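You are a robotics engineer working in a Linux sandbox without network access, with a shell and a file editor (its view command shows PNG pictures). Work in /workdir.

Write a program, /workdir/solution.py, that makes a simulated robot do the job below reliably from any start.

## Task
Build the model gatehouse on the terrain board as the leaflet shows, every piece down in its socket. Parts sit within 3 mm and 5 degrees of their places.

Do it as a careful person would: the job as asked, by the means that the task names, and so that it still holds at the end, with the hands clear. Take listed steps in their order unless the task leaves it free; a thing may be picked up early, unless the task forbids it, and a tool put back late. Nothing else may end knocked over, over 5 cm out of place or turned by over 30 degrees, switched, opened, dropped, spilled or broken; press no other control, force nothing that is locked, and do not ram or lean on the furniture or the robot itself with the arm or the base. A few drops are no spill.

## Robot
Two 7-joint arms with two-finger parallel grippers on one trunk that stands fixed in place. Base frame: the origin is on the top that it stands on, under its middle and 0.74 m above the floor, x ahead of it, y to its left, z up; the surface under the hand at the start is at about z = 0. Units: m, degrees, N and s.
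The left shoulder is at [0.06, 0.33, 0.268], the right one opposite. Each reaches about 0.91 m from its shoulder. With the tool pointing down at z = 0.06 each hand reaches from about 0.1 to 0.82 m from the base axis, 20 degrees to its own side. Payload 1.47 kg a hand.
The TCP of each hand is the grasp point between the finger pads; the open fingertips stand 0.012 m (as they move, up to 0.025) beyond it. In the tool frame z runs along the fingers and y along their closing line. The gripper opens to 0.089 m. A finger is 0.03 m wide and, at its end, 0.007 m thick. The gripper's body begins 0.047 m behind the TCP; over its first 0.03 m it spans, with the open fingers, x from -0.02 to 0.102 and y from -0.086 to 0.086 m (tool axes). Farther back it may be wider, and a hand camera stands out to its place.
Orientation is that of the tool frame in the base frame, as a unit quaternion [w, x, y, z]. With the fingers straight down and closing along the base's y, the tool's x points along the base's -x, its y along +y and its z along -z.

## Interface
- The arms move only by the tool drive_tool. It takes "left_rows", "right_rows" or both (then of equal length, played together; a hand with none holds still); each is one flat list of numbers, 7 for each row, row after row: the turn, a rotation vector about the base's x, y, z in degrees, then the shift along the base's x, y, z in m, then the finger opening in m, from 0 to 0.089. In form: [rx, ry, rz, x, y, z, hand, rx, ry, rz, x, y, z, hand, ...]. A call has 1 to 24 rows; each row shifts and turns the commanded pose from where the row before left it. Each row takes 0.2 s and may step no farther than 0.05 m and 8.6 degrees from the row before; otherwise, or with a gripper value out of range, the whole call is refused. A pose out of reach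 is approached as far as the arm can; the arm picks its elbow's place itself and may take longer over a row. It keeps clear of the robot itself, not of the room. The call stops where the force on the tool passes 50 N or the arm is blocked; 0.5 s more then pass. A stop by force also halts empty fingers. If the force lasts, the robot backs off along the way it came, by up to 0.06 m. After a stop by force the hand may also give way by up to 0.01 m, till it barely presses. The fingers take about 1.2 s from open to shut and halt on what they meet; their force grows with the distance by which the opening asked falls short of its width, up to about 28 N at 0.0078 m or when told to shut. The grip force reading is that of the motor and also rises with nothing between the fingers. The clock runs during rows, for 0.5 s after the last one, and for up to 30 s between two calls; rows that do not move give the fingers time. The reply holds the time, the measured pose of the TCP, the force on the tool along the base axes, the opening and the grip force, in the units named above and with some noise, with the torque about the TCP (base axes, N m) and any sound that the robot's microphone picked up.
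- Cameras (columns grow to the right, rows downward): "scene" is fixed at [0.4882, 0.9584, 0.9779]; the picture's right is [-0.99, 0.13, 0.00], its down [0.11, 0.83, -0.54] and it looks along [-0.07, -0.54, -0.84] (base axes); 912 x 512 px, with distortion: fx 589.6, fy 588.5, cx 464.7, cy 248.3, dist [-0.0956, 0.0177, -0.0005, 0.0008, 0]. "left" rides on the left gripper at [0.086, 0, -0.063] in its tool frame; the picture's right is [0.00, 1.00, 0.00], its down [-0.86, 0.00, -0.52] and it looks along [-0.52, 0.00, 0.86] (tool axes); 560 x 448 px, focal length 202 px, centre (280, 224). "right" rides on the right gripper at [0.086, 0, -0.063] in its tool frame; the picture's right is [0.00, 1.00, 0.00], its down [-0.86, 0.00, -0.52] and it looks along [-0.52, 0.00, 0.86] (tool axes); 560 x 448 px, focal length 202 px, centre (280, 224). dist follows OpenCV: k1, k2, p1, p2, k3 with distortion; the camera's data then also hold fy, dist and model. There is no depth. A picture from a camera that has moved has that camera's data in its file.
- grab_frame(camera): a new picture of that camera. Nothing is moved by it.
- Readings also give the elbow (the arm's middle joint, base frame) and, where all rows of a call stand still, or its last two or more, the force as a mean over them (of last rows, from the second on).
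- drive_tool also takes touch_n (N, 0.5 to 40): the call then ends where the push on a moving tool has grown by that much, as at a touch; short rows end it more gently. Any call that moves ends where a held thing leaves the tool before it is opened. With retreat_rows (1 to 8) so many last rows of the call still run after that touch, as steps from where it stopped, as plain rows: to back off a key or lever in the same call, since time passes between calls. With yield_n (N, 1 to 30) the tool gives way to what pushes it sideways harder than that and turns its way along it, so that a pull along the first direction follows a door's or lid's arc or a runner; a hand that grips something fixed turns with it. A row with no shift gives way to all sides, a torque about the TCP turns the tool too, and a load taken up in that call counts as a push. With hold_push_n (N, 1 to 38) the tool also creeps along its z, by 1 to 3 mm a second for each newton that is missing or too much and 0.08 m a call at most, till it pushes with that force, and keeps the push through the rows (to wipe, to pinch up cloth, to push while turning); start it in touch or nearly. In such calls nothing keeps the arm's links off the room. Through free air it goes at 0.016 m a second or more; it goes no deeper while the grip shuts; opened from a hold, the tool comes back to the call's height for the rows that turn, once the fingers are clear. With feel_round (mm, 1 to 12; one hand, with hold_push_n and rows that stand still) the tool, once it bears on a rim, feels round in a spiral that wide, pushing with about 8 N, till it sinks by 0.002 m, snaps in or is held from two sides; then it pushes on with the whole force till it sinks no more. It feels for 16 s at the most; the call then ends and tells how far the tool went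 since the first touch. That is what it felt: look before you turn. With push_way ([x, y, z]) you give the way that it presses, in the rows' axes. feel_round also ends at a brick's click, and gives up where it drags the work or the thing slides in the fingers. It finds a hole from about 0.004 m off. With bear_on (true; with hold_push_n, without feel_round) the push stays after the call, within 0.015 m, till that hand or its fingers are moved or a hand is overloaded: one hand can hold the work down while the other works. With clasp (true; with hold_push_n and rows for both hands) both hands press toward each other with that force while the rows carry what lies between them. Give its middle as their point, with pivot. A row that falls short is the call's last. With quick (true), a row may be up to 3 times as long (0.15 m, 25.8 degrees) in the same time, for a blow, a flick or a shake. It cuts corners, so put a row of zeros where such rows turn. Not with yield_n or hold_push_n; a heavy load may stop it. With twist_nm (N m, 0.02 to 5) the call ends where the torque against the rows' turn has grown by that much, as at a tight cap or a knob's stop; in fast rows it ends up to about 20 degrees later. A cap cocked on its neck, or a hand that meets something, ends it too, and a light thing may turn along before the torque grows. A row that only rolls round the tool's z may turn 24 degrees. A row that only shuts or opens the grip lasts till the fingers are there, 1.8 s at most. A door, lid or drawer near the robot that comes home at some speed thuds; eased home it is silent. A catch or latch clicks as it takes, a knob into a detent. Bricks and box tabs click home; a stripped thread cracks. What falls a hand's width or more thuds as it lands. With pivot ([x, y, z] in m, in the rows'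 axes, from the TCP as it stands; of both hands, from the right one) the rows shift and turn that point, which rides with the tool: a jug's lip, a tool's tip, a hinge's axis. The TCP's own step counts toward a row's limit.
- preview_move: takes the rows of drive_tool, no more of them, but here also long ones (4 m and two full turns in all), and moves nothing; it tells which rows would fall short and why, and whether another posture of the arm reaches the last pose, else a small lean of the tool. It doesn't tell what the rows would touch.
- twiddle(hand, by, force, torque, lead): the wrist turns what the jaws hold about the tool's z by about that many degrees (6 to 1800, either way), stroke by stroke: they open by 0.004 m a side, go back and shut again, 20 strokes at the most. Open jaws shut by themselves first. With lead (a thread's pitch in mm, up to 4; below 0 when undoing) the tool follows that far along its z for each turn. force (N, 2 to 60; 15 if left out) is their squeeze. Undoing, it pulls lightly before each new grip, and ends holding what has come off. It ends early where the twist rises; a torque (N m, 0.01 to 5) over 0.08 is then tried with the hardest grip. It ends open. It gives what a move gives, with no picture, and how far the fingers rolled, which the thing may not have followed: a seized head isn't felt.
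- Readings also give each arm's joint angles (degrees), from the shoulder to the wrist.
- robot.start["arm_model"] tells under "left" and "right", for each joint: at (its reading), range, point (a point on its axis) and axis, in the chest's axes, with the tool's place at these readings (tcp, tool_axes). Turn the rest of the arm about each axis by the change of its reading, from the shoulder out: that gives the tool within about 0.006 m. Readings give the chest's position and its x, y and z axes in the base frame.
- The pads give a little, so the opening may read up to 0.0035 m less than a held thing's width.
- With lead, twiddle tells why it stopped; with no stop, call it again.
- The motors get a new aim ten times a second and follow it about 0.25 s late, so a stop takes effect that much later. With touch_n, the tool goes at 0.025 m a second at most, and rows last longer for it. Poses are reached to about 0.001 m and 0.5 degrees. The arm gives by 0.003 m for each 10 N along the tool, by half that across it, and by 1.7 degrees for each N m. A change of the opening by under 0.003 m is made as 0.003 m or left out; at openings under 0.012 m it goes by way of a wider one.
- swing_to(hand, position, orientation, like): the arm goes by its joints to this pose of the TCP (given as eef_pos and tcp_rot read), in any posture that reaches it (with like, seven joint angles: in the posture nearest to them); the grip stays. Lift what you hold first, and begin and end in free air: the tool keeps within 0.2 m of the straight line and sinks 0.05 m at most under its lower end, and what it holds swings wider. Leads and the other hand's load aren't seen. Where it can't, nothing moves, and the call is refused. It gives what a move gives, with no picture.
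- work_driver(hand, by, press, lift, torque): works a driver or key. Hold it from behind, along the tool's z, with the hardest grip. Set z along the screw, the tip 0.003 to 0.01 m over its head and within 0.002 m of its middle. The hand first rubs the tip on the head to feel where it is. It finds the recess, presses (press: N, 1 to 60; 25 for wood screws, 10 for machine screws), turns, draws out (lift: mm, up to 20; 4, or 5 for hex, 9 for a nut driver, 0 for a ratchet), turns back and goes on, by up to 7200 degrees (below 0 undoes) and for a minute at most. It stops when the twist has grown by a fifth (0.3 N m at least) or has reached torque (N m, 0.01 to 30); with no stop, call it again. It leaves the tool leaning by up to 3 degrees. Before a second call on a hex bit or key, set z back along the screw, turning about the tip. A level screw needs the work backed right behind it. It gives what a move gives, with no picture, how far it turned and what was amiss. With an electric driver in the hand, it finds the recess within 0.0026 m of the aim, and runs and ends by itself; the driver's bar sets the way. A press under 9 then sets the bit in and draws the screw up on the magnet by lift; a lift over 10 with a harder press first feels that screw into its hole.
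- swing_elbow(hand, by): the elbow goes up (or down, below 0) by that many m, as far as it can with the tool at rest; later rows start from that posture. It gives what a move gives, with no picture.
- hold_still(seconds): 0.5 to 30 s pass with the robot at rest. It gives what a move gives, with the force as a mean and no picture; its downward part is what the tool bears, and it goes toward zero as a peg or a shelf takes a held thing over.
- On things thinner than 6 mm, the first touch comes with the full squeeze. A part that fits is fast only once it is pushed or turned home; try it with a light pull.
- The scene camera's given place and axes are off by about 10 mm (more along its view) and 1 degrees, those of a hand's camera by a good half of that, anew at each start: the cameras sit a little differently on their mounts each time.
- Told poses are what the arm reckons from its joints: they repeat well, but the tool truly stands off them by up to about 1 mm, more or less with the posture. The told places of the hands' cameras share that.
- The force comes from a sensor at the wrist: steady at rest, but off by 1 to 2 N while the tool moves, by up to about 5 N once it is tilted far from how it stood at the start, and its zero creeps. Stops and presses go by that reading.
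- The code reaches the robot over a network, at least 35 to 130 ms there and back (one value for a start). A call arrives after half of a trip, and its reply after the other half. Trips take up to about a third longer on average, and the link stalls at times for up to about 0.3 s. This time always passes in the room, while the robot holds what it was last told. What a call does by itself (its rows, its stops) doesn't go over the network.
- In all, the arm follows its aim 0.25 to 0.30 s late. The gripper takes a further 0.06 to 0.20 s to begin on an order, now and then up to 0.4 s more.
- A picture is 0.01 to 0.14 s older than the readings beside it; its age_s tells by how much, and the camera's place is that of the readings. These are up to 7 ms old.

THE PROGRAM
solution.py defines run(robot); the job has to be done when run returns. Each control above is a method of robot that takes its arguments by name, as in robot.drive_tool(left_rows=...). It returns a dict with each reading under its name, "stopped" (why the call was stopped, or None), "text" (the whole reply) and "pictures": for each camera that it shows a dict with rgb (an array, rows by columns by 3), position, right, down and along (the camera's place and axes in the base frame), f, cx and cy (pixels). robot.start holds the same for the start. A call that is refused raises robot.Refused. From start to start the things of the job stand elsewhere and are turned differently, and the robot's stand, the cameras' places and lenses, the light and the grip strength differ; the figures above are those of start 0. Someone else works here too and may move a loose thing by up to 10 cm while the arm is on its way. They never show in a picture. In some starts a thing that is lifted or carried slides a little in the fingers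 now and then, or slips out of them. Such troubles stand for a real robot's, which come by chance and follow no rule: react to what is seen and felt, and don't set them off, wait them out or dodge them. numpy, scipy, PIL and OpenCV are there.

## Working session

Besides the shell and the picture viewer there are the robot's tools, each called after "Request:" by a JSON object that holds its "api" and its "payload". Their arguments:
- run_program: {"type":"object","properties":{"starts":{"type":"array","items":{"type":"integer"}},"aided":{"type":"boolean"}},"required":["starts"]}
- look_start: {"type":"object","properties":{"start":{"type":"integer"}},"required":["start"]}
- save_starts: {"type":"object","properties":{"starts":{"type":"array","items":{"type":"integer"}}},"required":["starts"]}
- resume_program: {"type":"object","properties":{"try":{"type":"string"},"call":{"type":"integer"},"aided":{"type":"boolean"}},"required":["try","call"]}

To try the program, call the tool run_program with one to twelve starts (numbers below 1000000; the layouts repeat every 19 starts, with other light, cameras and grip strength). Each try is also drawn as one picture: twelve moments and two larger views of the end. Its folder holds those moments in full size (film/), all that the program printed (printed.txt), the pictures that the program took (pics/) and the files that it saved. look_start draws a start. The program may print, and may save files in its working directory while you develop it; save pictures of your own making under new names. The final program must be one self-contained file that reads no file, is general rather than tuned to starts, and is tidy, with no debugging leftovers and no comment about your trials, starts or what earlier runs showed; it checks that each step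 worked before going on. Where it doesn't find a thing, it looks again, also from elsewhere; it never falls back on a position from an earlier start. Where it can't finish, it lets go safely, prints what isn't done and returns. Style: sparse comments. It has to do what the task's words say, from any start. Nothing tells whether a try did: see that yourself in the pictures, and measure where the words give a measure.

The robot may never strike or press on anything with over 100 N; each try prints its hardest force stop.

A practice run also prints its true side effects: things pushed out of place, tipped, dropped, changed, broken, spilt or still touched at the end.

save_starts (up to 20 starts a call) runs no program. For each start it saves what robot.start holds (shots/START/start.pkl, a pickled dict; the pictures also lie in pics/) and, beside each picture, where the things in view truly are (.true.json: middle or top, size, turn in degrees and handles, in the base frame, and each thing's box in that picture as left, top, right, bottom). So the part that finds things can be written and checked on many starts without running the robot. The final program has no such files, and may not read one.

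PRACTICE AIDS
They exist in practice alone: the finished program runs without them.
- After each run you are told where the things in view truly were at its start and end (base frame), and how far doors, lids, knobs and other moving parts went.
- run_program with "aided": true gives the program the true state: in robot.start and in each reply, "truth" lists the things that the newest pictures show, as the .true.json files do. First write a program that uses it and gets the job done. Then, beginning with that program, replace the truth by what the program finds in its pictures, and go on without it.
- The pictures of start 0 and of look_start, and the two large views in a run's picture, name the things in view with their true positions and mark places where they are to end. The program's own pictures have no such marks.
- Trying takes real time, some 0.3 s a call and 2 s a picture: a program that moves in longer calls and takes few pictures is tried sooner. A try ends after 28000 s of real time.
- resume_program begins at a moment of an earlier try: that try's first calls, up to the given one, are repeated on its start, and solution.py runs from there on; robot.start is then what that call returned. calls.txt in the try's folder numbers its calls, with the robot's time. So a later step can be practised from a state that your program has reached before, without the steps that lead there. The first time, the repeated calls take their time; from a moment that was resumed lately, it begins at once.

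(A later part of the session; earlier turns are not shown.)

```bash
cd /workdir && cat src/a_head.py src/b_arm.py src/c_kit.py
```

```text
"""Builds the model gatehouse: looks the table over, then picks, places and checks piece by piece."""
import itertools
from collections import Counter, namedtuple
from contextlib import suppress
from functools import cached_property, lru_cache

import cv2
import numpy as np
from scipy import ndimage
from scipy.optimize import least_squares
from scipy.sparse.csgraph import dijkstra
from scipy.spatial import ConvexHull
from scipy.spatial.transform import Rotation

HANDS = ('left', 'right')
OTHER = {'left': 'right', 'right': 'left'}
MM = 0.001
DEG = np.pi / 180
UP = np.array([0.0, 0.0, 1.0])
TOOL_DOWN = np.diag([-1.0, 1.0, -1.0])
WIDE_OPEN = 0.089


class Trouble(Exception):
    """A step did not go as planned."""


# ---------------------------------------------------------------- geometry

def rot(axis, angle):
    angle = np.asarray(angle, float)
    i, j = (axis + 1) % 3, (axis + 2) % 3
    R = np.zeros(angle.shape + (3, 3))
    R[..., axis, axis] = 1
    R[..., i, i] = R[..., j, j] = np.cos(angle)
    R[..., j, i] = np.sin(angle)
    R[..., i, j] = -R[..., j, i]
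    return R


def pose(p=(0, 0, 0), R=np.eye(3)):
    p, R = np.asarray(p, float), np.asarray(R, float)
    T = np.zeros(np.broadcast_shapes(p.shape[:-1], R.shape[:-2]) + (4, 4))
    T[..., :3, :3], T[..., :3, 3], T[..., 3, 3] = R, p, 1
    return T


def inverse(T):
    return np.linalg.inv(T)


def apply(T, points):
    return points @ T[:3, :3].T + T[:3, 3]


def raised(T, by):
    return pose((0, 0, by)) @ T


def backed(T, by):
    return T @ pose((0, 0, -by))


def twist(step):
    return pose(step[3:], Rotation.from_rotvec(step[:3]).as_matrix())


def turn_between(A, B):
    return Rotation.from_matrix(B[..., :3, :3] @ np.swapaxes(A[..., :3, :3], -1, -2)).as_rotvec()


def apart(A, B):
    return length(A[:3, 3] - B[:3, 3]), length(turn_between(A, B))


def between(A, B, share):
    return pose(A[:3, 3] + share * (B - A)[:3, 3], Rotation.from_rotvec(share * turn_between(A, B)).as_matrix() @ A[:3, :3])


def level(T):
    """The pose with its tilt taken out."""
    return pose(T[:3, 3], rot(2, np.arctan2(T[1, 0] - T[0, 1], T[0, 0] + T[1, 1])))


def wrap(angle):
    return (angle + np.pi) % (2 * np.pi) - np.pi


def length(v):
    return np.sqrt(np.einsum('...i,...i', v, v))


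def unit(v):
    return v / np.maximum(length(v), 1e-12)[..., None]


def grid(xs, ys, z=0.0):
    return np.stack(np.broadcast_arrays(*np.meshgrid(xs, ys, indexing='ij'), z), -1)


def outside(offset, half):
    """Signed distance from a box, given the offset from its middle."""
    out = np.abs(offset) - half
    return length(np.maximum(out, 0)) + np.minimum(out.max(-1), 0)


class Solid:
    """Boxes with rounded edges; a box of no size is a ball. The first axis of frames lists alternatives."""

    def __init__(self, frames, halves, pads=0.0):
        self.frames = frames if frames.ndim == 4 else frames[None]
        count = self.frames.shape[1]
        self.halves, self.pads = np.broadcast_to(halves, (count, 3)), np.broadcast_to(pads, count)

    @classmethod
    def boxes(cls, lo, hi, pad=0.0):
        lo, hi = np.atleast_2d(lo, hi)
        return cls(pose((lo + hi) / 2), np.abs(hi - lo) / 2, pad)

    @classmethod
    def rounded(cls, rows):
        """From rows of two opposite corners and the radius of the edges, in mm."""
        lo, hi, pad = np.hsplit(np.array(rows) * MM, [3, 6])
        return cls.boxes(lo + pad, hi - pad, pad[:, 0])

    @classmethod
    def rod(cls, a, b, radius):
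        return cls(pose(np.linspace(a, b, int(length(np.subtract(a, b)) / radius) + 2)), 0.0, radius)

    @classmethod
    def join(cls, solids):
        count, = np.broadcast_shapes(*(len(s.frames) for s in solids))
        return cls(np.concatenate([np.broadcast_to(s.frames, (count,) + s.frames.shape[1:]) for s in solids], 1),
                   np.vstack([s.halves for s in solids]), np.hstack([s.pads for s in solids]))

    def __add__(self, other):
        return Solid.join([self, other])

    def at(self, T):
        return Solid(T[..., None, :, :] @ self.frames, self.halves, self.pads)

    def grown(self, by):
        return Solid(self.frames, self.halves, self.pads + by)

    def gap(self, other, enough=0.03):
        """Least distance to the other solid for each alternative, never overrated and capped at enough."""
        count, = np.broadcast_shapes(len(self.frames), len(other.frames))
        if len(self.frames) > 300:
            return np.hstack([Solid(frames, self.halves, self.pads).gap(other, enough)
                              for frames in np.array_split(self.frames, count // 200 + 1)])
        here, there = self.frames[..., :3, 3], other.frames[..., :3, 3]
        square = (here ** 2).sum(-1)[:, :, None] + (there ** 2).sum(-1)[:, None] - 2 * here @ there.swapaxes(1, 2)
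        span = (length(self.halves) + self.pads)[:, None] + length(other.halves) + other.pads + enough
        n, i, j = np.nonzero(square < span ** 2)
        A, B = self.frames[n % len(self.frames), i], other.frames[n % len(other.frames), j]
        a, b, pads, way = self.halves[i], other.halves[j], self.pads[i] + other.pads[j], B[:, :3, 3] - A[:, :3, 3]
        in_a, in_b = (np.einsum('nk,nkl->nl', way, F[:, :3, :3]) for F in (A, B))
        gap = np.maximum(outside(in_a, a) - length(b), outside(in_b, b) - length(a))
        k = np.flatnonzero((gap - pads < enough) & a.any(1) & b.any(1))
        R = A[k, :3, :3].swapaxes(1, 2) @ B[k, :3, :3]
        own, theirs = np.broadcast_to(np.eye(3), R.shape), R.swapaxes(1, 2)
        axes = unit(np.hstack([own, theirs, np.cross(own[:, :, None], theirs[:, None]).reshape(-1, 9, 3) + 1e-9]))
        split = np.abs(axes @ in_a[k, :, None]) - np.abs(axes) @ a[k, :, None] - np.abs(axes @ R) @ b[k, :, None]
        gap[k] = np.maximum(gap[k], split.max(1)[:, 0])
        least = np.full(count, enough)
        np.minimum.at(least, n, gap - pads)
        return least


# ---------------------------------------------------------------- the robot's body

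SHOULDER = {'left': np.array([0.06, 0.33, 0.268]), 'right': np.array([0.06, -0.33, 0.268])}
JOINT_SIGN = {'left': np.array([-1, 1, -1, 1, -1, 1, -1]), 'right': np.ones(7)}
LIMITS = np.radians([[-172, -113, -172, 35, -172, -92, -172], [172, 115, 172, 176, 172, 175, 172]])
UPPER = np.array([0.0525, 0, 0.293])
FORE = np.array([-0.0775, 0, 0.3425])
WRIST = np.array([-0.076, 0, 0.247])
CAMERA = np.array([0.086, 0, -0.063])
OWN_BERTH, OTHER_BERTH = 0.01, 0.035

# Rods of the left arm, link by link: two ends and a radius in mm. The right arm mirrors them.
RODS = [[((0, 0, 0), (0, -50, 0), 53)],
        [((0, -80, 0), (0, -80, 110), 46), ((0, -40, 110), (0, 0, 110), 50), ((0, 0, 150), (0, 0, 190), 47)],
        [((10, 0, 220), (52, 0, 293), 48)],
        [((0, 35, 0), (0, 70, 0), 46), ((-25, 70, 25), (-77, 70, 70), 43), ((-77, 35, 70), (-77, 0, 70), 45),
         ((-77, 0, 110), (-77, 0, 160), 43)],
        [((0, 0, -160), (0, 70, -90), 30), ((0, 70, -60), (0, 60, 0), 33)],
        [((0, 35, 0), (0, 0, 0), 42), ((-38, 0, 0), (-76, 0, 0), 43), ((-76, 0, 40), (-76, 0, 70), 41)]]
LINKS = {hand: [Solid.join([Solid.rod(np.multiply(a, flip) * MM, np.multiply(b, flip) * MM, r * MM) for a, b, r in link])
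                for link in RODS] for hand, flip in zip(HANDS, ((1, 1, 1), (1, -1, 1)))}
STANDS = {hand: (Solid.rod((0, 0, -0.24), (0, 0, -0.04), 0.051)
                 + Solid.rounded([(-100, -25, -268, 0, 25, -200, 0)])
                 + Solid.rod((0, 0, -0.275), (0, 0, -0.27), 0.064)).at(pose(SHOULDER[hand])) for hand in HANDS}
COLUMNS = Solid.join(STANDS.values()).grown(OWN_BERTH)
MAST = (Solid.rod((0, 0, 0), (0, 0, 0.01), 0.055) + Solid.rod((0, 0, 0.05), (-0.18, 0, 0.9), 0.03)
        + Solid.rounded([(-115, -25, 60, 65, 25, 110, 0), (-250, -100, 820, -30, 100, 1000, 0)]))
PALM = Solid.rounded([(-22, -52, -80, 28, 52, -46, 5), (-29, -51, -120, 33, 51, -62, 15), (-35, -50, -165, 37, 50, -68, 24),
                      (-39, -46, -200, 39, 46, -88, 37), (-12, -54, -174, 12, 54, -148, 4), (-56, -16, -118, -30, 16, -82, 0)])
CAMERA_BODY = Solid.rounded([(70, -15, -100, 112, 15, -56, 3), (30, -9, -130, 90, 9, -88, 3)])
FINGER = Solid.rounded([(-15, 0, -9, 15, 7, 0, 0), (-15, 0, -45, 15, 14, -9, 0), (-13, 0, -78, 13, 28, -40, 0),
                        (-9, 20, -95, 9, 50, -52, 0)])


def tip_reach(opening):
    return np.sqrt(0.05 ** 2 - (opening / 2 - 0.0105) ** 2) - 0.0248


def fingers(opening):
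    one = FINGER.at(pose(np.stack([0 * opening, opening / 2, tip_reach(opening)], -1)))
    return one + one.at(pose(R=rot(2, np.pi)))


def gripper(opening):
    return Solid.join([PALM, CAMERA_BODY, fingers(opening)])


def outward(hand, tool):
    return unit((tool[..., :3, 3] - SHOULDER[hand]) * [1, 1, 0])


def link_frames(hand, q):
    offsets = (SHOULDER[hand], (0, 0, 0), (0, 0, 0), UPPER, FORE, (0, 0, 0), WRIST)
    frames, T = [], np.eye(4)
    for i, offset in enumerate(offsets):
        T = T @ pose(offset, rot(1 if i % 2 else 2, q[..., i] + (np.pi if i == 6 else 0)))
        frames.append(T)
    return frames


def link_solids(hand, frames):
    return [link.at(T) for link, T in zip(LINKS[hand], frames)]


def postures(hand, T):
    """Joint solutions for a tool pose, swept over the last joint."""
    R, reach = T[:3, :3], T[:3, 3] - SHOULDER[hand]
    side = R.T @ np.cross(UP, reach)
    q7 = np.tile(wrap(np.arctan2(side[0], side[1]) + np.arange(0, 360, 5) * DEG), 2)
    branch = np.repeat([1, -1], len(q7) // 2)
    R6 = R @ rot(2, -q7 - np.pi)
    wrist = reach - R6 @ WRIST
    a, b = length(UPPER), length(FORE)
    bend = ((wrist ** 2).sum(1) - a * a - b * b) / (2 * a * b)
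    q4 = np.arccos(np.clip(bend, -1, 1)) + np.arctan2(UPPER[0], UPPER[2]) - np.arctan2(FORE[0], FORE[2])
    local, wrist, y6 = unit(FORE + rot(1, -q4) @ UPPER), unit(wrist), R6[..., 1]
    along = (wrist * y6).sum(1)
    u = unit(y6 - along[:, None] * wrist)
    lean = -local[:, 2] * along / (local[:, 0] * np.sqrt(np.maximum(1 - along ** 2, 0)) + 1e-12)
    across = branch * np.sqrt(np.maximum(1 - lean ** 2, 0))
    z4 = local[:, 2:] * wrist + local[:, :1] * (lean[:, None] * u + across[:, None] * np.cross(wrist, u))
    x4 = unit(wrist - local[:, 2:] * z4) * np.sign(local[:, :1])
    R4 = np.stack([x4, np.cross(z4, x4), z4], -1)
    R3, Rw = R4 @ rot(1, -q4), R4.swapaxes(1, 2) @ R6
    q = np.stack([np.arctan2(R3[:, 1, 2], R3[:, 0, 2]), np.arccos(np.clip(R3[:, 2, 2], -1, 1)),
                  np.arctan2(R3[:, 2, 1], -R3[:, 2, 0]), q4, np.arctan2(-Rw[:, 0, 1], Rw[:, 1, 1]),
                  np.arctan2(-Rw[:, 2, 0], Rw[:, 2, 2]), q7], 1)[(np.abs(bend) < 1) & (np.abs(lean) <= 1)]
    q = np.vstack([q, wrap(q * [1, -1, 1, 1, 1, 1, 1] + [np.pi, 0, np.pi, 0, 0, 0, 0])])
    return q[within_limits(q)]


def within_limits(q):
    return ((q > LIMITS[0]) & (q < LIMITS[1])).all(-1)


def follow(hand, q, T):
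    """Where the postures q end up when the tool is led to T, and which of them get there."""
    for _ in range(7):
        frames = link_frames(hand, q)
        tool = frames[-1]
        miss = np.hstack([T[..., :3, 3] - tool[:, :3, 3], turn_between(tool, T)])
        arrived = length(miss) < 0.5 * MM
        if arrived.all():
            break
        axes = np.stack([F[:, :3, 1 if i % 2 else 2] for i, F in enumerate(frames)], 1)
        levers = np.stack([tool[:, :3, 3] - F[:, :3, 3] for F in frames], 1)
        J = np.concatenate([np.cross(axes, levers), axes], 2)
        step = (J @ np.linalg.solve(J.swapaxes(1, 2) @ J + 1e-5 * np.eye(6), miss[..., None]))[..., 0]
        q = q + step / np.maximum(np.abs(step).max(1, keepdims=True) / 0.3, 1)
    return q, arrived & within_limits(q)


def strain(q):
    """Zero for an arm with its elbow up and all joints well within their range."""
    room = np.minimum(q - LIMITS[0], LIMITS[1] - q) / (18 * DEG)
    return (0.6 * q[..., 2] ** 2 + 0.6 * q[..., 4] ** 2 + (np.maximum(1 - room, 0) ** 2).sum(-1)
            + 0.5 * np.maximum(1 - np.abs(q[..., 5]) / (20 * DEG), 0))


def arm_gap(hand, frames, tool, world):
    """Clearance of the links from the world, and of the forearm and the tool from the arm's own root."""
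    links = link_solids(hand, frames)
    root = Solid.join([STANDS[hand]] + links[:2])
    return np.minimum(Solid.join(links).gap(world), Solid.join(links[4:] + [tool]).gap(root, 0.03 + OWN_BERTH) - OWN_BERTH)


# ---------------------------------------------------------------- the kit (sizes in mm)

def box(sx, sy, z0, z1, colour, x=0, y=0):
    return [(x - sx / 2, y - sy / 2, z0, x + sx / 2, y + sy / 2, z1, colour)]


def foot(sx, sy, top, colour, x=0, chamfer=1.2):
    return box(sx - 2 * chamfer, sy - 2 * chamfer, 0, chamfer, colour, x) + box(sx, sy, chamfer, top, colour, x)


def pierced(boxes, holes):
    """The boxes with upright holes (width, depth, x, y) cut through them."""
    for sx, sy, x, y in holes:
        rest = []
        for x0, y0, z0, x1, y1, z1, colour in boxes:
            a, b = np.clip([x - sx / 2, x + sx / 2], x0, x1)
            c, d = np.clip([y - sy / 2, y + sy / 2], y0, y1)
            around = [(x0, y0, a, y1), (b, y0, x1, y1), (a, y0, b, c), (a, d, b, y1)]
            rest += [(p, q, z0, r, s, z1, colour) for p, q, r, s in (around if a < b and c < d else [(x0, y0, x1, y1)])
                     if p < r and q < s]
        boxes = rest
    return boxes


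class Shape:
    """A thing made of boxes that stands on z = 0 and looks the same in so many turns about z."""

    def __init__(self, name, solid, paint=(), turns=2):
        self.name = name
        self.turns = pose(R=rot(2, np.arange(turns) * 2 * np.pi / turns))
        boxes = list(solid) + list(paint)
        self.lo, self.hi = (np.array([b[k:k + 3] for b in boxes], float) * MM for k in (0, 3))
        self.colours = np.array([list(COLOURS).index(b[6]) for b in boxes])
        self.body_colours = np.unique(self.colours[:len(solid)])
        lo, hi = self.lo[:len(solid)], self.hi[:len(solid)]
        self.solid, self.bounds = Solid.boxes(lo, hi), Solid.boxes(lo.min(0), hi.max(0))
        self.size, self.middle = hi.max(0) - lo.min(0), (lo.min(0) + hi.max(0)) / 2
        self.radius = length(self.size) / 2
        self.corners = np.array([c for ends in zip(lo, hi) for c in itertools.product(*zip(*ends))])
        share = (hi - lo).prod(1) / (hi - lo).prod(1).sum()
        self.balance = share @ (lo + hi) / 2
        random = np.random.default_rng(0)
        k = random.choice(len(lo), 200 if self.radius > 0.1 else 60, p=share)
        self.inner = lo[k] + (hi - lo)[k] * random.uniform(0.07, 0.93, (len(k), 3))

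    @cached_property
    def edges(self):
        """Points along the outer edges, shuffled, and the edges' directions there."""
        points, axes, eye = [], [], np.eye(3)
        for (lo, hi), axis in itertools.product(zip(self.lo, self.hi), range(3)):
            count = round((hi - lo)[axis] / max(2 * MM, self.radius / 50))
            spans = list(zip(lo, hi))
            spans[axis] = lo[axis] + (np.arange(count) + 0.5) / max(count, 1) * (hi - lo)[axis]
            points += itertools.product(*spans)
            axes += [axis] * (4 * count)
        points, axes = np.array(points), np.array(axes)
        beside = [points + (a * eye[axes - 1] + b * eye[axes - 2]) * 0.04 * MM for a in (-1, 1) for b in (-1, 1)]
        filled = sum(((p[:, None] >= self.lo) & (p[:, None] <= self.hi)).all(2).any(1) for p in beside)
        sharp = np.random.default_rng(0).permutation(np.flatnonzero(filled == 1))
        return points[sharp], eye[axes[sharp]]

    @cached_property
    def rests(self):
        """The ways it can lie steadily on a flat top, upright first, each with its middle over the origin."""
        faces, downs = ConvexHull(self.corners).equations, []
        heights = -faces @ np.r_[self.balance, 1]
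        for k in np.argsort(heights - (faces[:, 2] < -0.999)):
            down = faces[k, :3]
            ring = self.balance + heights[k] * (down + 0.11 * np.cross(down, np.vstack([np.eye(3), -np.eye(3)])))
            steady = (ring @ faces[:, :3].T + faces[:, 3]).max() < 1e-6
            if steady and all((self.turns[:, :3, :3] @ down @ other).max() < np.cos(12 * DEG) for other in downs):
                downs.append(down)
        tips = [pose(R=Rotation.align_vectors([-UP], [down])[0].as_matrix()) for down in downs]
        return [pose((*-apply(T, self.middle)[:2], -apply(T, self.corners)[:, 2].min())) @ T for T in tips]

    def cast(self, origin, rays):
        """How far along each ray it is first hit, and on which box."""
        scale = (1 / np.where(np.abs(rays) < 1e-9, 1e-9, rays)).T.astype(np.float32)
        a, b = (scale[:, :, None] * (ends - origin).T[:, None].astype(np.float32) for ends in (self.lo, self.hi))
        enter, leave = np.minimum(a, b).max(0), np.maximum(a, b).min(0)
        enter[(enter > leave) | (enter < 0)] = np.inf
        return enter.min(1), enter.argmin(1)


class Thing:
    def __init__(self, shape, T):
        self.shape, self.T = shape, T

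    @property
    def middle(self):
        return apply(self.T, self.shape.middle)

    @property
    def bounds(self):
        return self.shape.bounds.at(self.T)

    def off(self, T):
        """Distance and angle from a pose, whichever way round it stands."""
        return min((apart(self.T, T @ turn) for turn in self.shape.turns), key=lambda off: off[1])


def storey(colour, top, windows):
    solid = (foot(40, 40, 7, colour) + box(52, 52, 7, top - 7, colour)
             + pierced(box(52, 52, top - 7, top, colour), [(41.2, 41.2, 0, 0)]))
    paint = [b for at, wide, z0, z1 in windows
             for b in box(wide, 52.3, z0, z1, 'black', x=at) + box(52.3, wide, z0, z1, 'black', y=at)]
    return Shape(f'{colour} storey', solid, paint, turns=4)


# Brightness, redness and yellowness (logarithms, against the table top), each with its spread.
COLOURS = {'wood': ((-0.05, 0, 0), (0.3, 0.05, 0.09)), 'beige': ((-0.28, 0.015, 0.02), (0.37, 0.045, 0.08)),
           'grey': ((-0.52, -0.14, -0.3), (0.4, 0.04, 0.07)), 'red': ((-0.85, 0.62, -0.14), (0.4, 0.13, 0.11)),
           'brown': ((-0.9, 0.17, 0.02), (0.36, 0.055, 0.14)), 'tan': ((-0.68, 0.14, 0.06), (0.36, 0.05, 0.11)),
           'yellow': ((-0.45, 0.08, 0.58), (0.4, 0.08, 0.22)), 'blue': ((-0.45, -0.44, -0.53), (0.4, 0.16, 0.16)),
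           'black': ((-1.28, -0.06, -0.18), (0.4, 0.08, 0.14)), 'green': ((-0.48, -0.35, 0.18), (0.4, 0.1, 0.2)),
           'sand': ((-0.22, -0.01, -0.06), (0.32, 0.05, 0.09)), 'white': ((0.05, -0.16, -0.29), (0.35, 0.06, 0.09))}

GREY = storey('grey', 57, [(0, 3, 18, 41)])
BEIGE = storey('beige', 47, [(-10, 6.5, 17.5, 33), (10, 6.5, 17.5, 33)])
BATTLEMENT = Shape('battlement', foot(40, 40, 7, 'grey') + box(57, 57, 7, 9, 'grey')
                   + pierced(box(57, 57, 9, 20, 'grey'), [(15.2, 15.2, 0, 0)])
                   + pierced(box(57, 57, 20, 29, 'grey'), [(47, 47, 0, 0), (10.5, 57, -11.25, 0), (10.5, 57, 11.25, 0),
                                                           (57, 10.5, 0, -11.25), (57, 10.5, 0, 11.25)]), turns=4)
ROOF = Shape('roof', foot(40, 40, 7, 'red') + box(57, 57, 7, 18, 'red')
             + [b for i in range(8) for b in box(51.5 - 6.3 * i, 51.5 - 6.3 * i, 18 + 5 * i, 23 + 5 * i, 'red')], turns=4)
WALL = Shape('curtain wall', foot(16, 74, 46, 'grey')
             + [b for y in (-31.5, -10.5, 10.5, 31.5) for b in box(16, 11, 46, 54, 'grey', y=y)])
ARCH = Shape('gate arch', pierced(box(78, 22, 47, 69, 'beige'), [(41.2, 5.2, 0, 0)])
             + [b for s in (-1, 1) for b in box(22.8, 22, 7, 47, 'beige', x=27.6 * s) + foot(14, 16, 7, 'beige', x=30 * s)])
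PORTCULLIS = Shape('portcullis', box(40, 4, 67, 80, 'black')
                   + [b for i in range(5) for b in box(2.7, 4, 0, 67, 'black', x=9.25 * (i - 2))]
                   + [b for i in range(6) for b in box(39.7, 4, 4.9 + 11.1 * i, 7.3 + 11.1 * i, 'black')])
BANNER = Shape('banner', foot(14, 14, 14, 'brown') + box(3.5, 3.5, 14, 78, 'brown') + box(26, 5, 38, 70, 'yellow')
               + box(29.5, 5, 70, 73, 'brown'), box(7.5, 5.3, 38, 70, 'blue'))
CHEST = Shape('chest', foot(34, 22, 22, 'brown', chamfer=2) + box(32.4, 20, 22, 27.3, 'brown'),
              [b for x in (-11, 0, 11) for b in box(2.5, 22.3, 9, 22, 'yellow', x=x) + box(2.5, 20.3, 22, 27.6, 'yellow', x=x)])
BRIDGE = Shape('bridge', foot(40, 64, 5.7, 'brown') + [b for x in (-18, 18) for b in box(4, 64, 5.7, 17, 'brown', x=x)])
BLOCK = Shape('slotted block', box(60, 40, 0, 4, 'tan') + pierced(box(60, 40, 4, 24, 'tan'), [(42, 5, 0, 0)]))
IN_BLOCK = pose((0, 0, 4 * MM))
LEAFLET = Shape('leaflet', box(420, 1, 0, 292, 'white'), turns=1)
LEAFLET_LEAN = pose((0, -0.0965, 0), rot(0, -25 * DEG))
LEAFLET_STAND = Solid.rounded([(-210, 0, 0, 210, 100, 265, 0)]).at(inverse(LEAFLET_LEAN))

BOARD_TOP = 22
SOCKETS = [(35.2, 23.2, 0, 65), (41.2, 65.2, 0, -62)] + [
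    socket for s in (-1, 1) for socket in ((17.2, 75.2, 68 * s, 58), (41.2, 41.2, 68 * s, -10), (15.2, 17.2, 30 * s, -10))]
BOARD = Shape('board', box(254, 214, 0, 14, 'black') + pierced(box(250, 210, 14, BOARD_TOP, 'green'), SOCKETS),
              box(41.2, 65.2, 14, 18, 'blue', y=-62)
              + pierced(box(250, 34, 22, 22.1, 'blue', y=-63) + box(100, 96.5, 22, 22.1, 'sand', y=48.25)
                        + box(36, 105, 22, 22.1, 'sand', y=-52.5), SOCKETS), turns=1)

# The leaflet's steps: each piece, its place on the board (seen from the moat) and how deep it goes in.
Step = namedtuple('Step', 'shape place depth')
STEPS = [Step(shape, pose(np.array(place) * MM), depth * MM) for shape, place, depth in [
    (CHEST, (0, 65, 14), 8), (WALL, (-68, 58, 14), 8), (WALL, (68, 58, 14), 8),
    (ARCH, (0, -10, 15), 7), (PORTCULLIS, (0, -10, 22), 62),
    (GREY, (-68, -10, 15), 7), (GREY, (68, -10, 15), 7), (BEIGE, (-68, -10, 65), 7), (BEIGE, (68, -10, 65), 7),
    (BATTLEMENT, (-68, -10, 105), 7), (BEIGE, (68, -10, 105), 7),
    (BANNER, (-68, -10, 114), 11), (ROOF, (68, -10, 145), 7), (BRIDGE, (0, -62, 18), 4)]]
```

```bash
cd /workdir && cat src/d_vision.py src/e_motion.py
```

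```text
# ---------------------------------------------------------------- seeing

TABLE_RGB = np.array([180.0, 150.0, 104.0])
DIRECTIONS = 8
KERNEL = np.ones((5, 5), np.uint8)
BALL = unit(np.array([p for p in itertools.product((-1.0, 0, 1), repeat=3) if any(p)]))


def tint(rgb):
    r, g, b = np.moveaxis(np.log(rgb + 6.0) - np.log(TABLE_RGB + 6), -1, 0)
    return np.stack([(r + g + b) / 3, r - g, g - b], -1)


def likeness_table():
    tints = tint(np.stack(np.meshgrid(*[np.arange(2, 256, 4)] * 3, indexing='ij'), -1).reshape(-1, 3))
    grain = 0.012 * np.exp(-tints[:, :1])
    miss = [(((tints - mean) / np.hypot(spread, grain)) ** 2).sum(1) for mean, spread in COLOURS.values()]
    return (1 / (1 + (np.array(miss) / 7) ** 3)).astype(np.float32)


LIKENESS = likeness_table()


def camera_pose(picture):
    axes = np.transpose([picture[k] for k in ('right', 'down', 'along')])
    return pose(picture['position'], Rotation.from_matrix(axes).as_matrix())


class Camera:
    def __init__(self):
        self.fix, self.slack = np.eye(4), 0.007
        self.wood = TABLE_RGB


class View:
    """One picture of a hand's camera, free of colour cast, with the robot masked out."""

    def __init__(self, picture, camera, tool, own, robot):
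        self.camera, self.told, self.tool = camera, camera_pose(picture), tool
        self.focal, self.centre = picture['f'], np.array([picture['cx'], picture['cy']]) - 0.5
        rgb = picture['rgb']
        self.depth = self.depth_of(robot, rgb.shape[:2])
        self.depth = np.where(np.isinf(self.depth_of(own.at(tool), rgb.shape[:2])), self.depth, self.finger_depth())
        self.depth[:3] = self.depth[-3:] = self.depth[:, :3] = self.depth[:, -3:] = 0
        self.free = np.isinf(self.depth)
        rgb = cv2.GaussianBlur(rgb.astype(np.float32), (0, 0), 0.6)
        pixels = rgb[self.free][::7]
        bright, red, yellow = tint(pixels).T
        wood = (bright > -0.7) & (np.abs(red) < 0.15) & (np.abs(yellow - 0.05) < 0.2)
        if wood.sum() > 2000:
            camera.wood = np.median(pixels[wood], 0)
        self.rgb = rgb * (TABLE_RGB / camera.wood).astype(np.float32)
        self.codes = (np.clip(self.rgb, 0, 255).astype(np.int32) >> 2) @ np.array([4096, 64, 1], np.int32)

    @property
    def T(self):
        return self.told @ self.camera.fix

    def depth_of(self, robot, size):
        """How far each pixel sees before the robot may be in the way."""
        depth = np.full(size, np.inf, np.float32)
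        hulls = [apply(F, np.sign(BALL) * half + BALL * pad * 1.1)
                 for F, half, pad in zip(inverse(self.T) @ robot.frames[0], robot.halves, robot.pads)]
        for points in sorted(hulls, key=lambda points: -points[:, 2].min()):
            if points[:, 2].max() > 0.01:
                uv = points[:, :2] / np.maximum(points[:, 2:], 0.01) * self.focal + self.centre
                cv2.fillConvexPoly(depth, cv2.convexHull(uv.round().astype(np.int32)), max(points[:, 2].min(), 0))
        return np.where(cv2.erode(np.isinf(depth).astype(np.uint8), KERNEL), np.inf, cv2.erode(depth, KERNEL))

    def finger_depth(self):
        """For each row, how far it is to the side of the fingers that faces the camera."""
        x, _, z = (inverse(self.tool) @ self.T)[:3]
        slopes = (np.arange(len(self.depth))[:, None] - self.centre[1]) / self.focal
        depth = (x[3] - 0.016) / np.maximum(-x[2] - slopes * x[1], 0.1)
        return (depth * (z[3] + depth * (z[2] + slopes * z[1]) > -0.038)).astype(np.float32)

    def project(self, points):
        T = self.T
        seen = (points - T[:3, 3]) @ T[:3, :3]
        return np.where(seen[..., 2:] > 0.01, seen[..., :2] / np.maximum(seen[..., 2:], 0.01) * self.focal + self.centre, -9)

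    def pixel(self, points):
        """Row and column of each point, and whether it lies in the picture and before the robot."""
        uv, T = np.clip(self.project(points) + 0.5, 0, np.subtract(self.free.shape[::-1], 1)).astype(np.int32), self.T
        pixel = uv[..., 1], uv[..., 0]
        return pixel, np.abs(points @ T[:3, 2] - T[:3, 3] @ T[:3, 2]) < self.depth[pixel]

    def shows(self, points, things=()):
        seen, eye = self.pixel(points)[1], self.T[:3, 3]
        rays = points - eye
        for thing in things:
            k = np.flatnonzero(seen & (length(np.cross(unit(rays), thing.middle - eye)) < thing.shape.radius))
            if len(k):
                hit = thing.shape.cast(apply(inverse(thing.T), eye), rays[k] @ thing.T[:3, :3])[0]
                seen[k] = hit > 1 - 0.5 * MM / length(rays[k])
        return seen

    def like(self, colour):
        return LIKENESS[list(COLOURS).index(colour)][self.codes]

    def normals(self, points, tangents):
        along = unit(self.project(points + tangents * 1e-4) - self.project(points))
        return along[:, ::-1] * [-1, 1]

    @cached_property
    def edge_maps(self):
        """For each direction, how clear an edge across it runs near each pixel."""
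        level = cv2.blur(self.rgb.mean(2), (5, 5)) + 25
        gx, gy = (cv2.Sobel(self.rgb, -1, *d) / (8 * level[..., None]) for d in ((1, 0), (0, 1)))
        a, b = (cv2.GaussianBlur(m.mean(2), (0, 0), 0.7) for m in (gx * gx - gy * gy, 2 * gx * gy))
        power = np.hypot(a, b) + 1e-9
        maps = []
        for angle in np.arange(DIRECTIONS) * 2 * np.pi / DIRECTIONS:
            aligned = np.maximum(a * np.cos(angle) + b * np.sin(angle), 0) / power
            clear = cv2.GaussianBlur((power / (power + 0.025 ** 2) * aligned ** 3).astype(np.float32), (0, 0), 0.8)
            maps.append((clear * 255).astype(np.uint8))
        return np.array(maps)

    @cached_property
    def clutter(self):
        """How unlike the bare table each pixel is, by its colour or by the edges round it."""
        edges = cv2.GaussianBlur(np.where(self.free, self.edge_maps.max(0), 0).astype(np.float32), (0, 0), 3) / 255
        return np.maximum(1 - self.like('wood'), np.clip(4 * edges - 0.4, 0, 1))

    def nearest_edges(self, uv, normals, reach):
        """Offset along each normal to the clearest edge within reach pixels, and its contrast."""
        steps = np.arange(-reach - 1.5, reach + 1.6, 0.5)
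        line = uv[:, None] + steps[:, None] * normals[:, None]
        profile = sum(cv2.remap(self.rgb, (line + side * normals[:, None, ::-1] * [-1, 1]).astype(np.float32), None,
                                cv2.INTER_CUBIC, borderMode=cv2.BORDER_REPLICATE) for side in (-1, 0, 1)) / 3
        slope = length(profile[:, 2:] - profile[:, :-2]) / (1.7 * (profile.mean((1, 2))[:, None] + 25))
        before, at, after, steps = slope[:, :-2], slope[:, 1:-1], slope[:, 2:], steps[2:-2]
        worth = np.sqrt(at) * ((at > before) & (at >= after)) * np.exp(-(steps / reach) ** 2)
        k = np.arange(len(uv)), worth.argmax(1)
        fraction = (before[k] - after[k]) / np.minimum(2 * (before[k] - 2 * at[k] + after[k]), -1e-9)
        return steps[k[1]] + 0.5 * np.clip(fraction, -1, 1), np.where(worth[k] > 0, at[k], 0)


def visible_edges(view, thing, others=(), limit=None):
    points, tangents = (a[:limit] for a in thing.shape.edges)
    points, tangents = apply(thing.T, points), tangents @ thing.T[:3, :3].T
    seen = view.shows(points, [thing, *others])
    seen &= np.abs((unit(points - view.T[:3, 3]) * tangents).sum(1)) < 0.97
    return points[seen], tangents[seen]


def visible_faces(eye, thing):
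    eye = apply(inverse(thing.T), eye)
    rays = thing.shape.inner - eye
    hit, k = thing.shape.cast(eye, rays)
    return apply(thing.T, eye + rays * np.minimum(hit, 1)[:, None]), thing.shape.colours[k]


def share_seen(view, thing, others):
    return view.shows(visible_faces(view.T[:3, 3], thing)[0], others).mean()


def best_views(views, point, things=(), count=4):
    """The nearest views that show the surroundings of a point."""
    probes = point + BALL * [0.025, 0.025, 0.005]
    views = sorted(views, key=lambda view: length(view.T[:3, 3] - point))
    return list(itertools.islice((view for view in views if view.shows(probes, things).mean() > 0.7), count))


def search(shape, starts, offsets, views, others=()):
    """Tries each start pose at each offset; gives the best pose of each start, the likeliest first."""
    found = []
    for T in starts:
        thing, score = Thing(shape, T), np.zeros(len(offsets))
        for view in views:
            points, tangents = visible_edges(view, thing, others, 450 if shape.radius > 0.1 else 200)
            if len(points):
                normals = view.normals(points, tangents)
                way = np.round(np.arctan2(normals[:, 1], normals[:, 0]) / np.pi * DIRECTIONS).astype(int) % DIRECTIONS
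                pixel, seen = view.pixel(points + offsets[:, None])
                score += np.where(seen, view.edge_maps[(way, *pixel)], 60).sum(1) / (255 * (len(points) + 3))
            points, colours = visible_faces(view.T[:3, 3], thing)
            pixel, seen = view.pixel(points + offsets[:, None])
            seen &= view.shows(points, others) if others else True
            score += 0.7 * np.where(seen, LIKENESS[colours, view.codes[pixel]], 0.3).mean(1)
        found.append((score.max() / len(views), pose(offsets[score.argmax()]) @ T))
    return sorted(found, key=lambda f: -f[0])


def spun(rest, point, span=2 * np.pi, step=10 * DEG):
    return pose(point, rot(2, np.arange(0, span - 1e-6, step))) @ rest


def patch(span, step):
    steps = np.arange(-span, span + 1e-6, step)
    return grid(steps, steps).reshape(-1, 3)


def cube(span, step):
    return (patch(span, step)[:, None] + np.outer(np.arange(-span, span + 1e-6, step), UP)).reshape(-1, 3)


def align(things, views, others, pivot, spread, reaches=(5, 3, 2, 1.5)):
    """The motion that lays the things' edges on those in the views.

    spread is how far they may be off: degrees about and mm along the axes of the pivot."""
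    spread = np.multiply(spread, [DEG] * 3 + [MM] * 3)
    edges = [[np.vstack(a) for a in zip(*(visible_edges(view, t, [o for o in (*things, *others) if o is not t])
                                          for t in things))] for view in views]
    total = np.zeros(6)
    for reach in reaches:
        motion, rows = pivot @ twist(total) @ inverse(pivot), [np.zeros((0, 8))]
        for view, (points, tangents) in zip(views, edges):
            if len(points):
                points = apply(motion, points)
                uv, normals = view.project(points), view.normals(points, tangents @ motion[:3, :3].T)
                offset, contrast = view.nearest_edges(uv, normals, reach)
                pull = np.stack([((view.project(points + axis * 1e-5) - uv) * normals).sum(1) * 1e5
                                 for axis in pivot[:3, :3].T], 1)
                rows.append(np.column_stack([np.cross(apply(inverse(pivot), points), pull), pull, offset,
                                             contrast ** 2 / (contrast ** 2 + 0.03 ** 2)]))
        rows = np.vstack(rows)
        J, offset, trust, step = rows[:, :6] * spread, rows[:, 6], rows[:, 7], np.zeros(6)
        for tolerance in reach * np.array([1, 0.6, 0.4, 0.3, 0.3]):
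            weight = trust / (1 + ((offset - J @ step) / tolerance) ** 2) ** 2 / tolerance ** 2 / 8
            step = np.linalg.solve((J.T * weight) @ J + np.eye(6), (J.T * weight) @ offset - total / (spread + 1e-12))
        total += step * spread
    return pivot @ twist(total) @ inverse(pivot)


def settle(thing, views, others, spread=(0, 0, 10, 8, 8, 0), reaches=(5, 3, 2, 1.5)):
    """The thing where the views show it, by default shifted and turned on its level."""
    return Thing(thing.shape, align([thing], views, others, pose(thing.middle), spread, reaches) @ thing.T)


def evidence(thing, views, others=()):
    """How well the views bear a thing out, from 0 to 1, by its edges and its colours."""
    edge, colour = [np.zeros(12)], [np.zeros(2)]
    for view in views:
        points, tangents = visible_edges(view, thing, others)
        if len(points):
            offset, contrast = view.nearest_edges(view.project(points), view.normals(points, tangents), 2)
            pixel = view.focal / length(thing.middle - view.T[:3, 3]) * MM
            edge.append(contrast ** 2 / (contrast ** 2 + 0.02 ** 2) / (1 + (offset / np.hypot(0.7, 0.6 * pixel)) ** 4))
        points, colours = visible_faces(view.T[:3, 3], thing)
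        colour.append(LIKENESS[colours, view.codes[view.pixel(points)[0]]][view.shows(points, others)])
    return np.hstack(edge).mean(), np.hstack(colour).mean()


def peaks(heat, spacing, floor, count):
    """Cells that top their surroundings, the highest first."""
    tops = np.argwhere((heat == ndimage.maximum_filter(heat, spacing)) & (heat > floor))
    return [tuple(cell) for cell in tops[np.argsort(-heat[tuple(tops.T)])][:count]]


def on_plane(views, cells, measure, things=(), reach=1.3):
    """Mean of a measure of each view over the cells, nearer views counting more, and the weight behind it."""
    total, weight = np.zeros(cells.shape[:-1]), np.zeros(cells.shape[:-1])
    for view in views:
        distance = length(cells - view.T[:3, 3])
        near = distance < reach
        pixel = view.pixel(cells[near])[0]
        share = view.shows(cells[near], things) * view.free[pixel] * (view.focal / distance[near] / 600) ** 2
        total[near] += share * measure(view)[pixel]
        weight[near] += share
    return total / (weight + 1e-9), weight


# ---------------------------------------------------------------- moving

MARGIN = 0.016
LEVERS = np.array([0.6, 0.6, 0.4, 0.55, 0.3, 0.3, 0.13])
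FOLDED = np.radians([[-20, 0, 115, 0, 85], [10, 0, 95, 0, 75]])


class Refusal(Trouble):
    """The robot would not make a move."""


class Dropped(Trouble):
    def __init__(self, piece):
        super().__init__(f'the {piece.shape.name} slipped out of the fingers')
        self.piece = piece


class Arms:
    """Moves the two arms, one at a time, and knows what they hold."""

    def __init__(self, robot):
        self.robot, self.state = robot, robot.start
        self.cameras = {hand: Camera() for hand in HANDS}
        self.asked = dict.fromkeys(HANDS, WIDE_OPEN)
        self.held = dict.fromkeys(HANDS)
        self.grasped = 0.0
        self.aimed = {hand: self.tool(hand) for hand in HANDS}
        self.trails = {hand: [self.joints(hand)] for hand in HANDS}
        self.random = np.random.default_rng(0)

    def tool(self, hand):
        return pose(self.state[hand + '_eef_pos'], Rotation.from_quat(np.roll(self.state[hand + '_tcp_rot'], -1)).as_matrix())

    def joints(self, hand):
        return np.radians(self.state[hand + '_joint angles']) * JOINT_SIGN[hand]

    def opening(self, hand):
        return np.array(self.state[hand + '_grip_width'])

    def force(self, hand):
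        return np.array(self.state[hand + '_contact_force'])

    def loaded_gripper(self, hand):
        solid = gripper(self.opening(hand))
        return solid + self.held[hand].bounds if self.held[hand] else solid

    def body(self, hand, q=None):
        frames = link_frames(hand, self.joints(hand) if q is None else q)
        return Solid.join([STANDS[hand], *link_solids(hand, frames), self.loaded_gripper(hand).at(frames[-1])])

    def view(self, hand, picture=None):
        picture = picture or self.robot.grab_frame(camera=hand)['pictures'][hand]
        camera, own = self.cameras[hand], PALM + fingers(self.opening(hand))
        robot = Solid.join([MAST, self.body(OTHER[hand]), STANDS[hand], *link_solids(hand, link_frames(hand, self.joints(hand))[:2])])
        return View(picture, camera, self.tool(hand), own.grown(camera.slack), robot)

    def call(self, control, **arguments):
        try:
            self.state = getattr(self.robot, control)(**arguments)
        except self.robot.Refused as refusal:
            raise Refusal(f'the robot refused a move ({refusal})') from None
        stopped = self.state['stopped'] or ''
        for hand, held in self.held.items():
            if held and ('left the tool' in stopped or self.opening(hand) < 0.4 * self.grasped):
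                self.held[hand] = None
                raise Dropped(Thing(held.shape, self.tool(hand) @ held.T))
        return stopped

    def pause(self):
        self.call('hold_still', seconds=0.5)

    def grip(self, hand, opening):
        self.asked[hand] = float(opening)
        self.call('drive_tool', **{hand + '_rows': [0.0] * 6 + [self.asked[hand]]})

    def feel_round(self, hand):
        self.call('drive_tool', **{hand + '_rows': [0.0] * 7}, hold_push_n=6, feel_round=3, push_way=[0, 0, -1])
        self.aimed[hand] = self.tool(hand)

    def lead(self, hand, goals, step, options):
        start = self.aimed[hand]
        if np.greater(apart(start, self.tool(hand)), (2 * MM, 1.5 * DEG)).any():
            start = self.tool(hand)
        rows = []
        for here, goal in zip((start, *goals), goals):
            turn, shift = np.degrees(turn_between(here, goal)), goal[:3, 3] - here[:3, 3]
            count = int(max(length(shift) / step, length(turn) / 5)) + 1
            rows += [[*map(float, turn / count), *map(float, shift / count), self.asked[hand]]] * count
        for k in range(0, len(rows), 24):
            if stopped := self.call('drive_tool', **{hand + '_rows': sum(rows[k:k + 24], [])}, **options):
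                break
        self.aimed[hand] = self.tool(hand) if stopped else between(goals[-1], self.tool(hand), 0.3)
        return stopped

    def drive(self, hand, *goals, step=0.02, **options):
        """Leads the tool straight from goal to goal and tells what stopped it, if anything."""
        stopped = self.lead(hand, goals, step, options)
        tool = self.tool(hand)
        if not stopped and apart(tool, goals[-1])[0] > 0.01:
            # The robot halts near its own shoulder, but gets by a little farther out.
            out = pose(4 * MM * outward(hand, tool))
            stopped = self.lead(hand, (out @ tool, out @ between(tool, goals[-1], 0.5), goals[-1]), step, options)
        return stopped

    def gaps(self, hand, q, world):
        frames = link_frames(hand, q)
        tool = self.loaded_gripper(hand).at(frames[-1])
        return np.minimum(arm_gap(hand, frames, tool, world) - 0.004, tool.gap(world))

    def route(self, hand, goal, world, allowed=np.isfinite):
        """Postures between which the joints can go straight to the goal, with the tool at allowed points."""
        ends = np.array([self.joints(hand), goal])
        tools, end_gaps = link_frames(hand, ends)[-1], self.gaps(hand, ends, world)

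        def clear(a, b):
            q = np.linspace(a, b, int(np.abs(b - a) @ LEVERS / 0.02) + 2)
            eased = end_gaps - MM + 0.05 * np.abs(q[:, None] - ends) @ LEVERS
            return allowed(link_frames(hand, q)[-1][:, :3, 3]).all() and all(
                (self.gaps(hand, q[k::4], world) >= np.minimum(eased[k::4].min(1), MARGIN)).all()
                for k in (2, 0, 1, 3) if k < len(q))

        if clear(*ends):
            return ends[1:]
        nodes = []
        for way in (UP, UP + outward(hand, tools) / 2):
            q = ends
            for height in (0.03, 0.06, 0.1, 0.16, 0.24):
                q, _ = follow(hand, q, pose(height * way) @ tools)
                nodes += list(q)
        nodes += [np.r_[a, folded, b] for a in ends[:, 0] for b in ends[:, 6] for folded in FOLDED]
        nodes += self.trails[hand][-12:]
        pairs, share = self.random.choice(nodes, (2, 90)), self.random.random((90, 1))
        nodes = np.vstack([nodes, pairs[0] * share + pairs[1] * (1 - share) + self.random.normal(0, 0.3, (90, 7))])
        nodes = np.vstack([ends, nodes[within_limits(nodes) & (self.gaps(hand, nodes, world) > MARGIN)]])
        cost = length((nodes[:, None] - nodes) * LEVERS) + 0.05
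        checked = set()
        for _ in range(600):
            before, path = dijkstra(cost, indices=1, return_predecessors=True)[1], [0]
            if before[0] < 0:
                break
            while path[-1] != 1:
                path.append(before[path[-1]])
            for i, j in zip(path, path[1:]):
                if (i, j) not in checked and not clear(nodes[i], nodes[j]):
                    cost[i, j] = cost[j, i] = 0
                    break
                checked.add((i, j))
            else:
                return nodes[path[1:]]
        raise Trouble('there is no clear way')

    def swing(self, hand, start, goal):
        tools = link_frames(hand, np.linspace(start, goal, 9))[-1]
        way = tools[:, :3, 3]
        bowed = length(way - np.linspace(way[0], way[-1], 9)).max() > 0.08 or way[:, 2].min() < way[[0, -1], 2].min() - 0.02
        stride = np.abs(goal - start).max()
        if not bowed and stride < 120 * DEG:
            with suppress(Refusal):
                stopped = self.call('swing_to', hand=hand, position=way[-1].tolist(),
                                    orientation=np.roll(Rotation.from_matrix(tools[-1, :3, :3]).as_quat(), 1).tolist(),
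                                    like=(np.degrees(goal) * JOINT_SIGN[hand]).tolist())
                self.aimed[hand] = between(tools[-1], self.tool(hand), 0.3)
                off = np.subtract(link_frames(hand, goal), link_frames(hand, self.joints(hand)))[:, :3, 3]
                if stopped or length(off).max() > 0.04:
                    raise Trouble('the arm did not get where it should')
                return
        if stride > 15 * DEG:
            self.swing(hand, start, (start + goal) / 2)
            self.swing(hand, (start + goal) / 2, goal)
        elif self.drive(hand, *tools[2::2]) or apart(self.tool(hand), tools[-1])[0] > 0.04:
            raise Trouble('the hand did not get where it should')

    def go(self, hand, route):
        for q in route:
            self.swing(hand, self.joints(hand), q)
            self.trails[hand].append(q)
```

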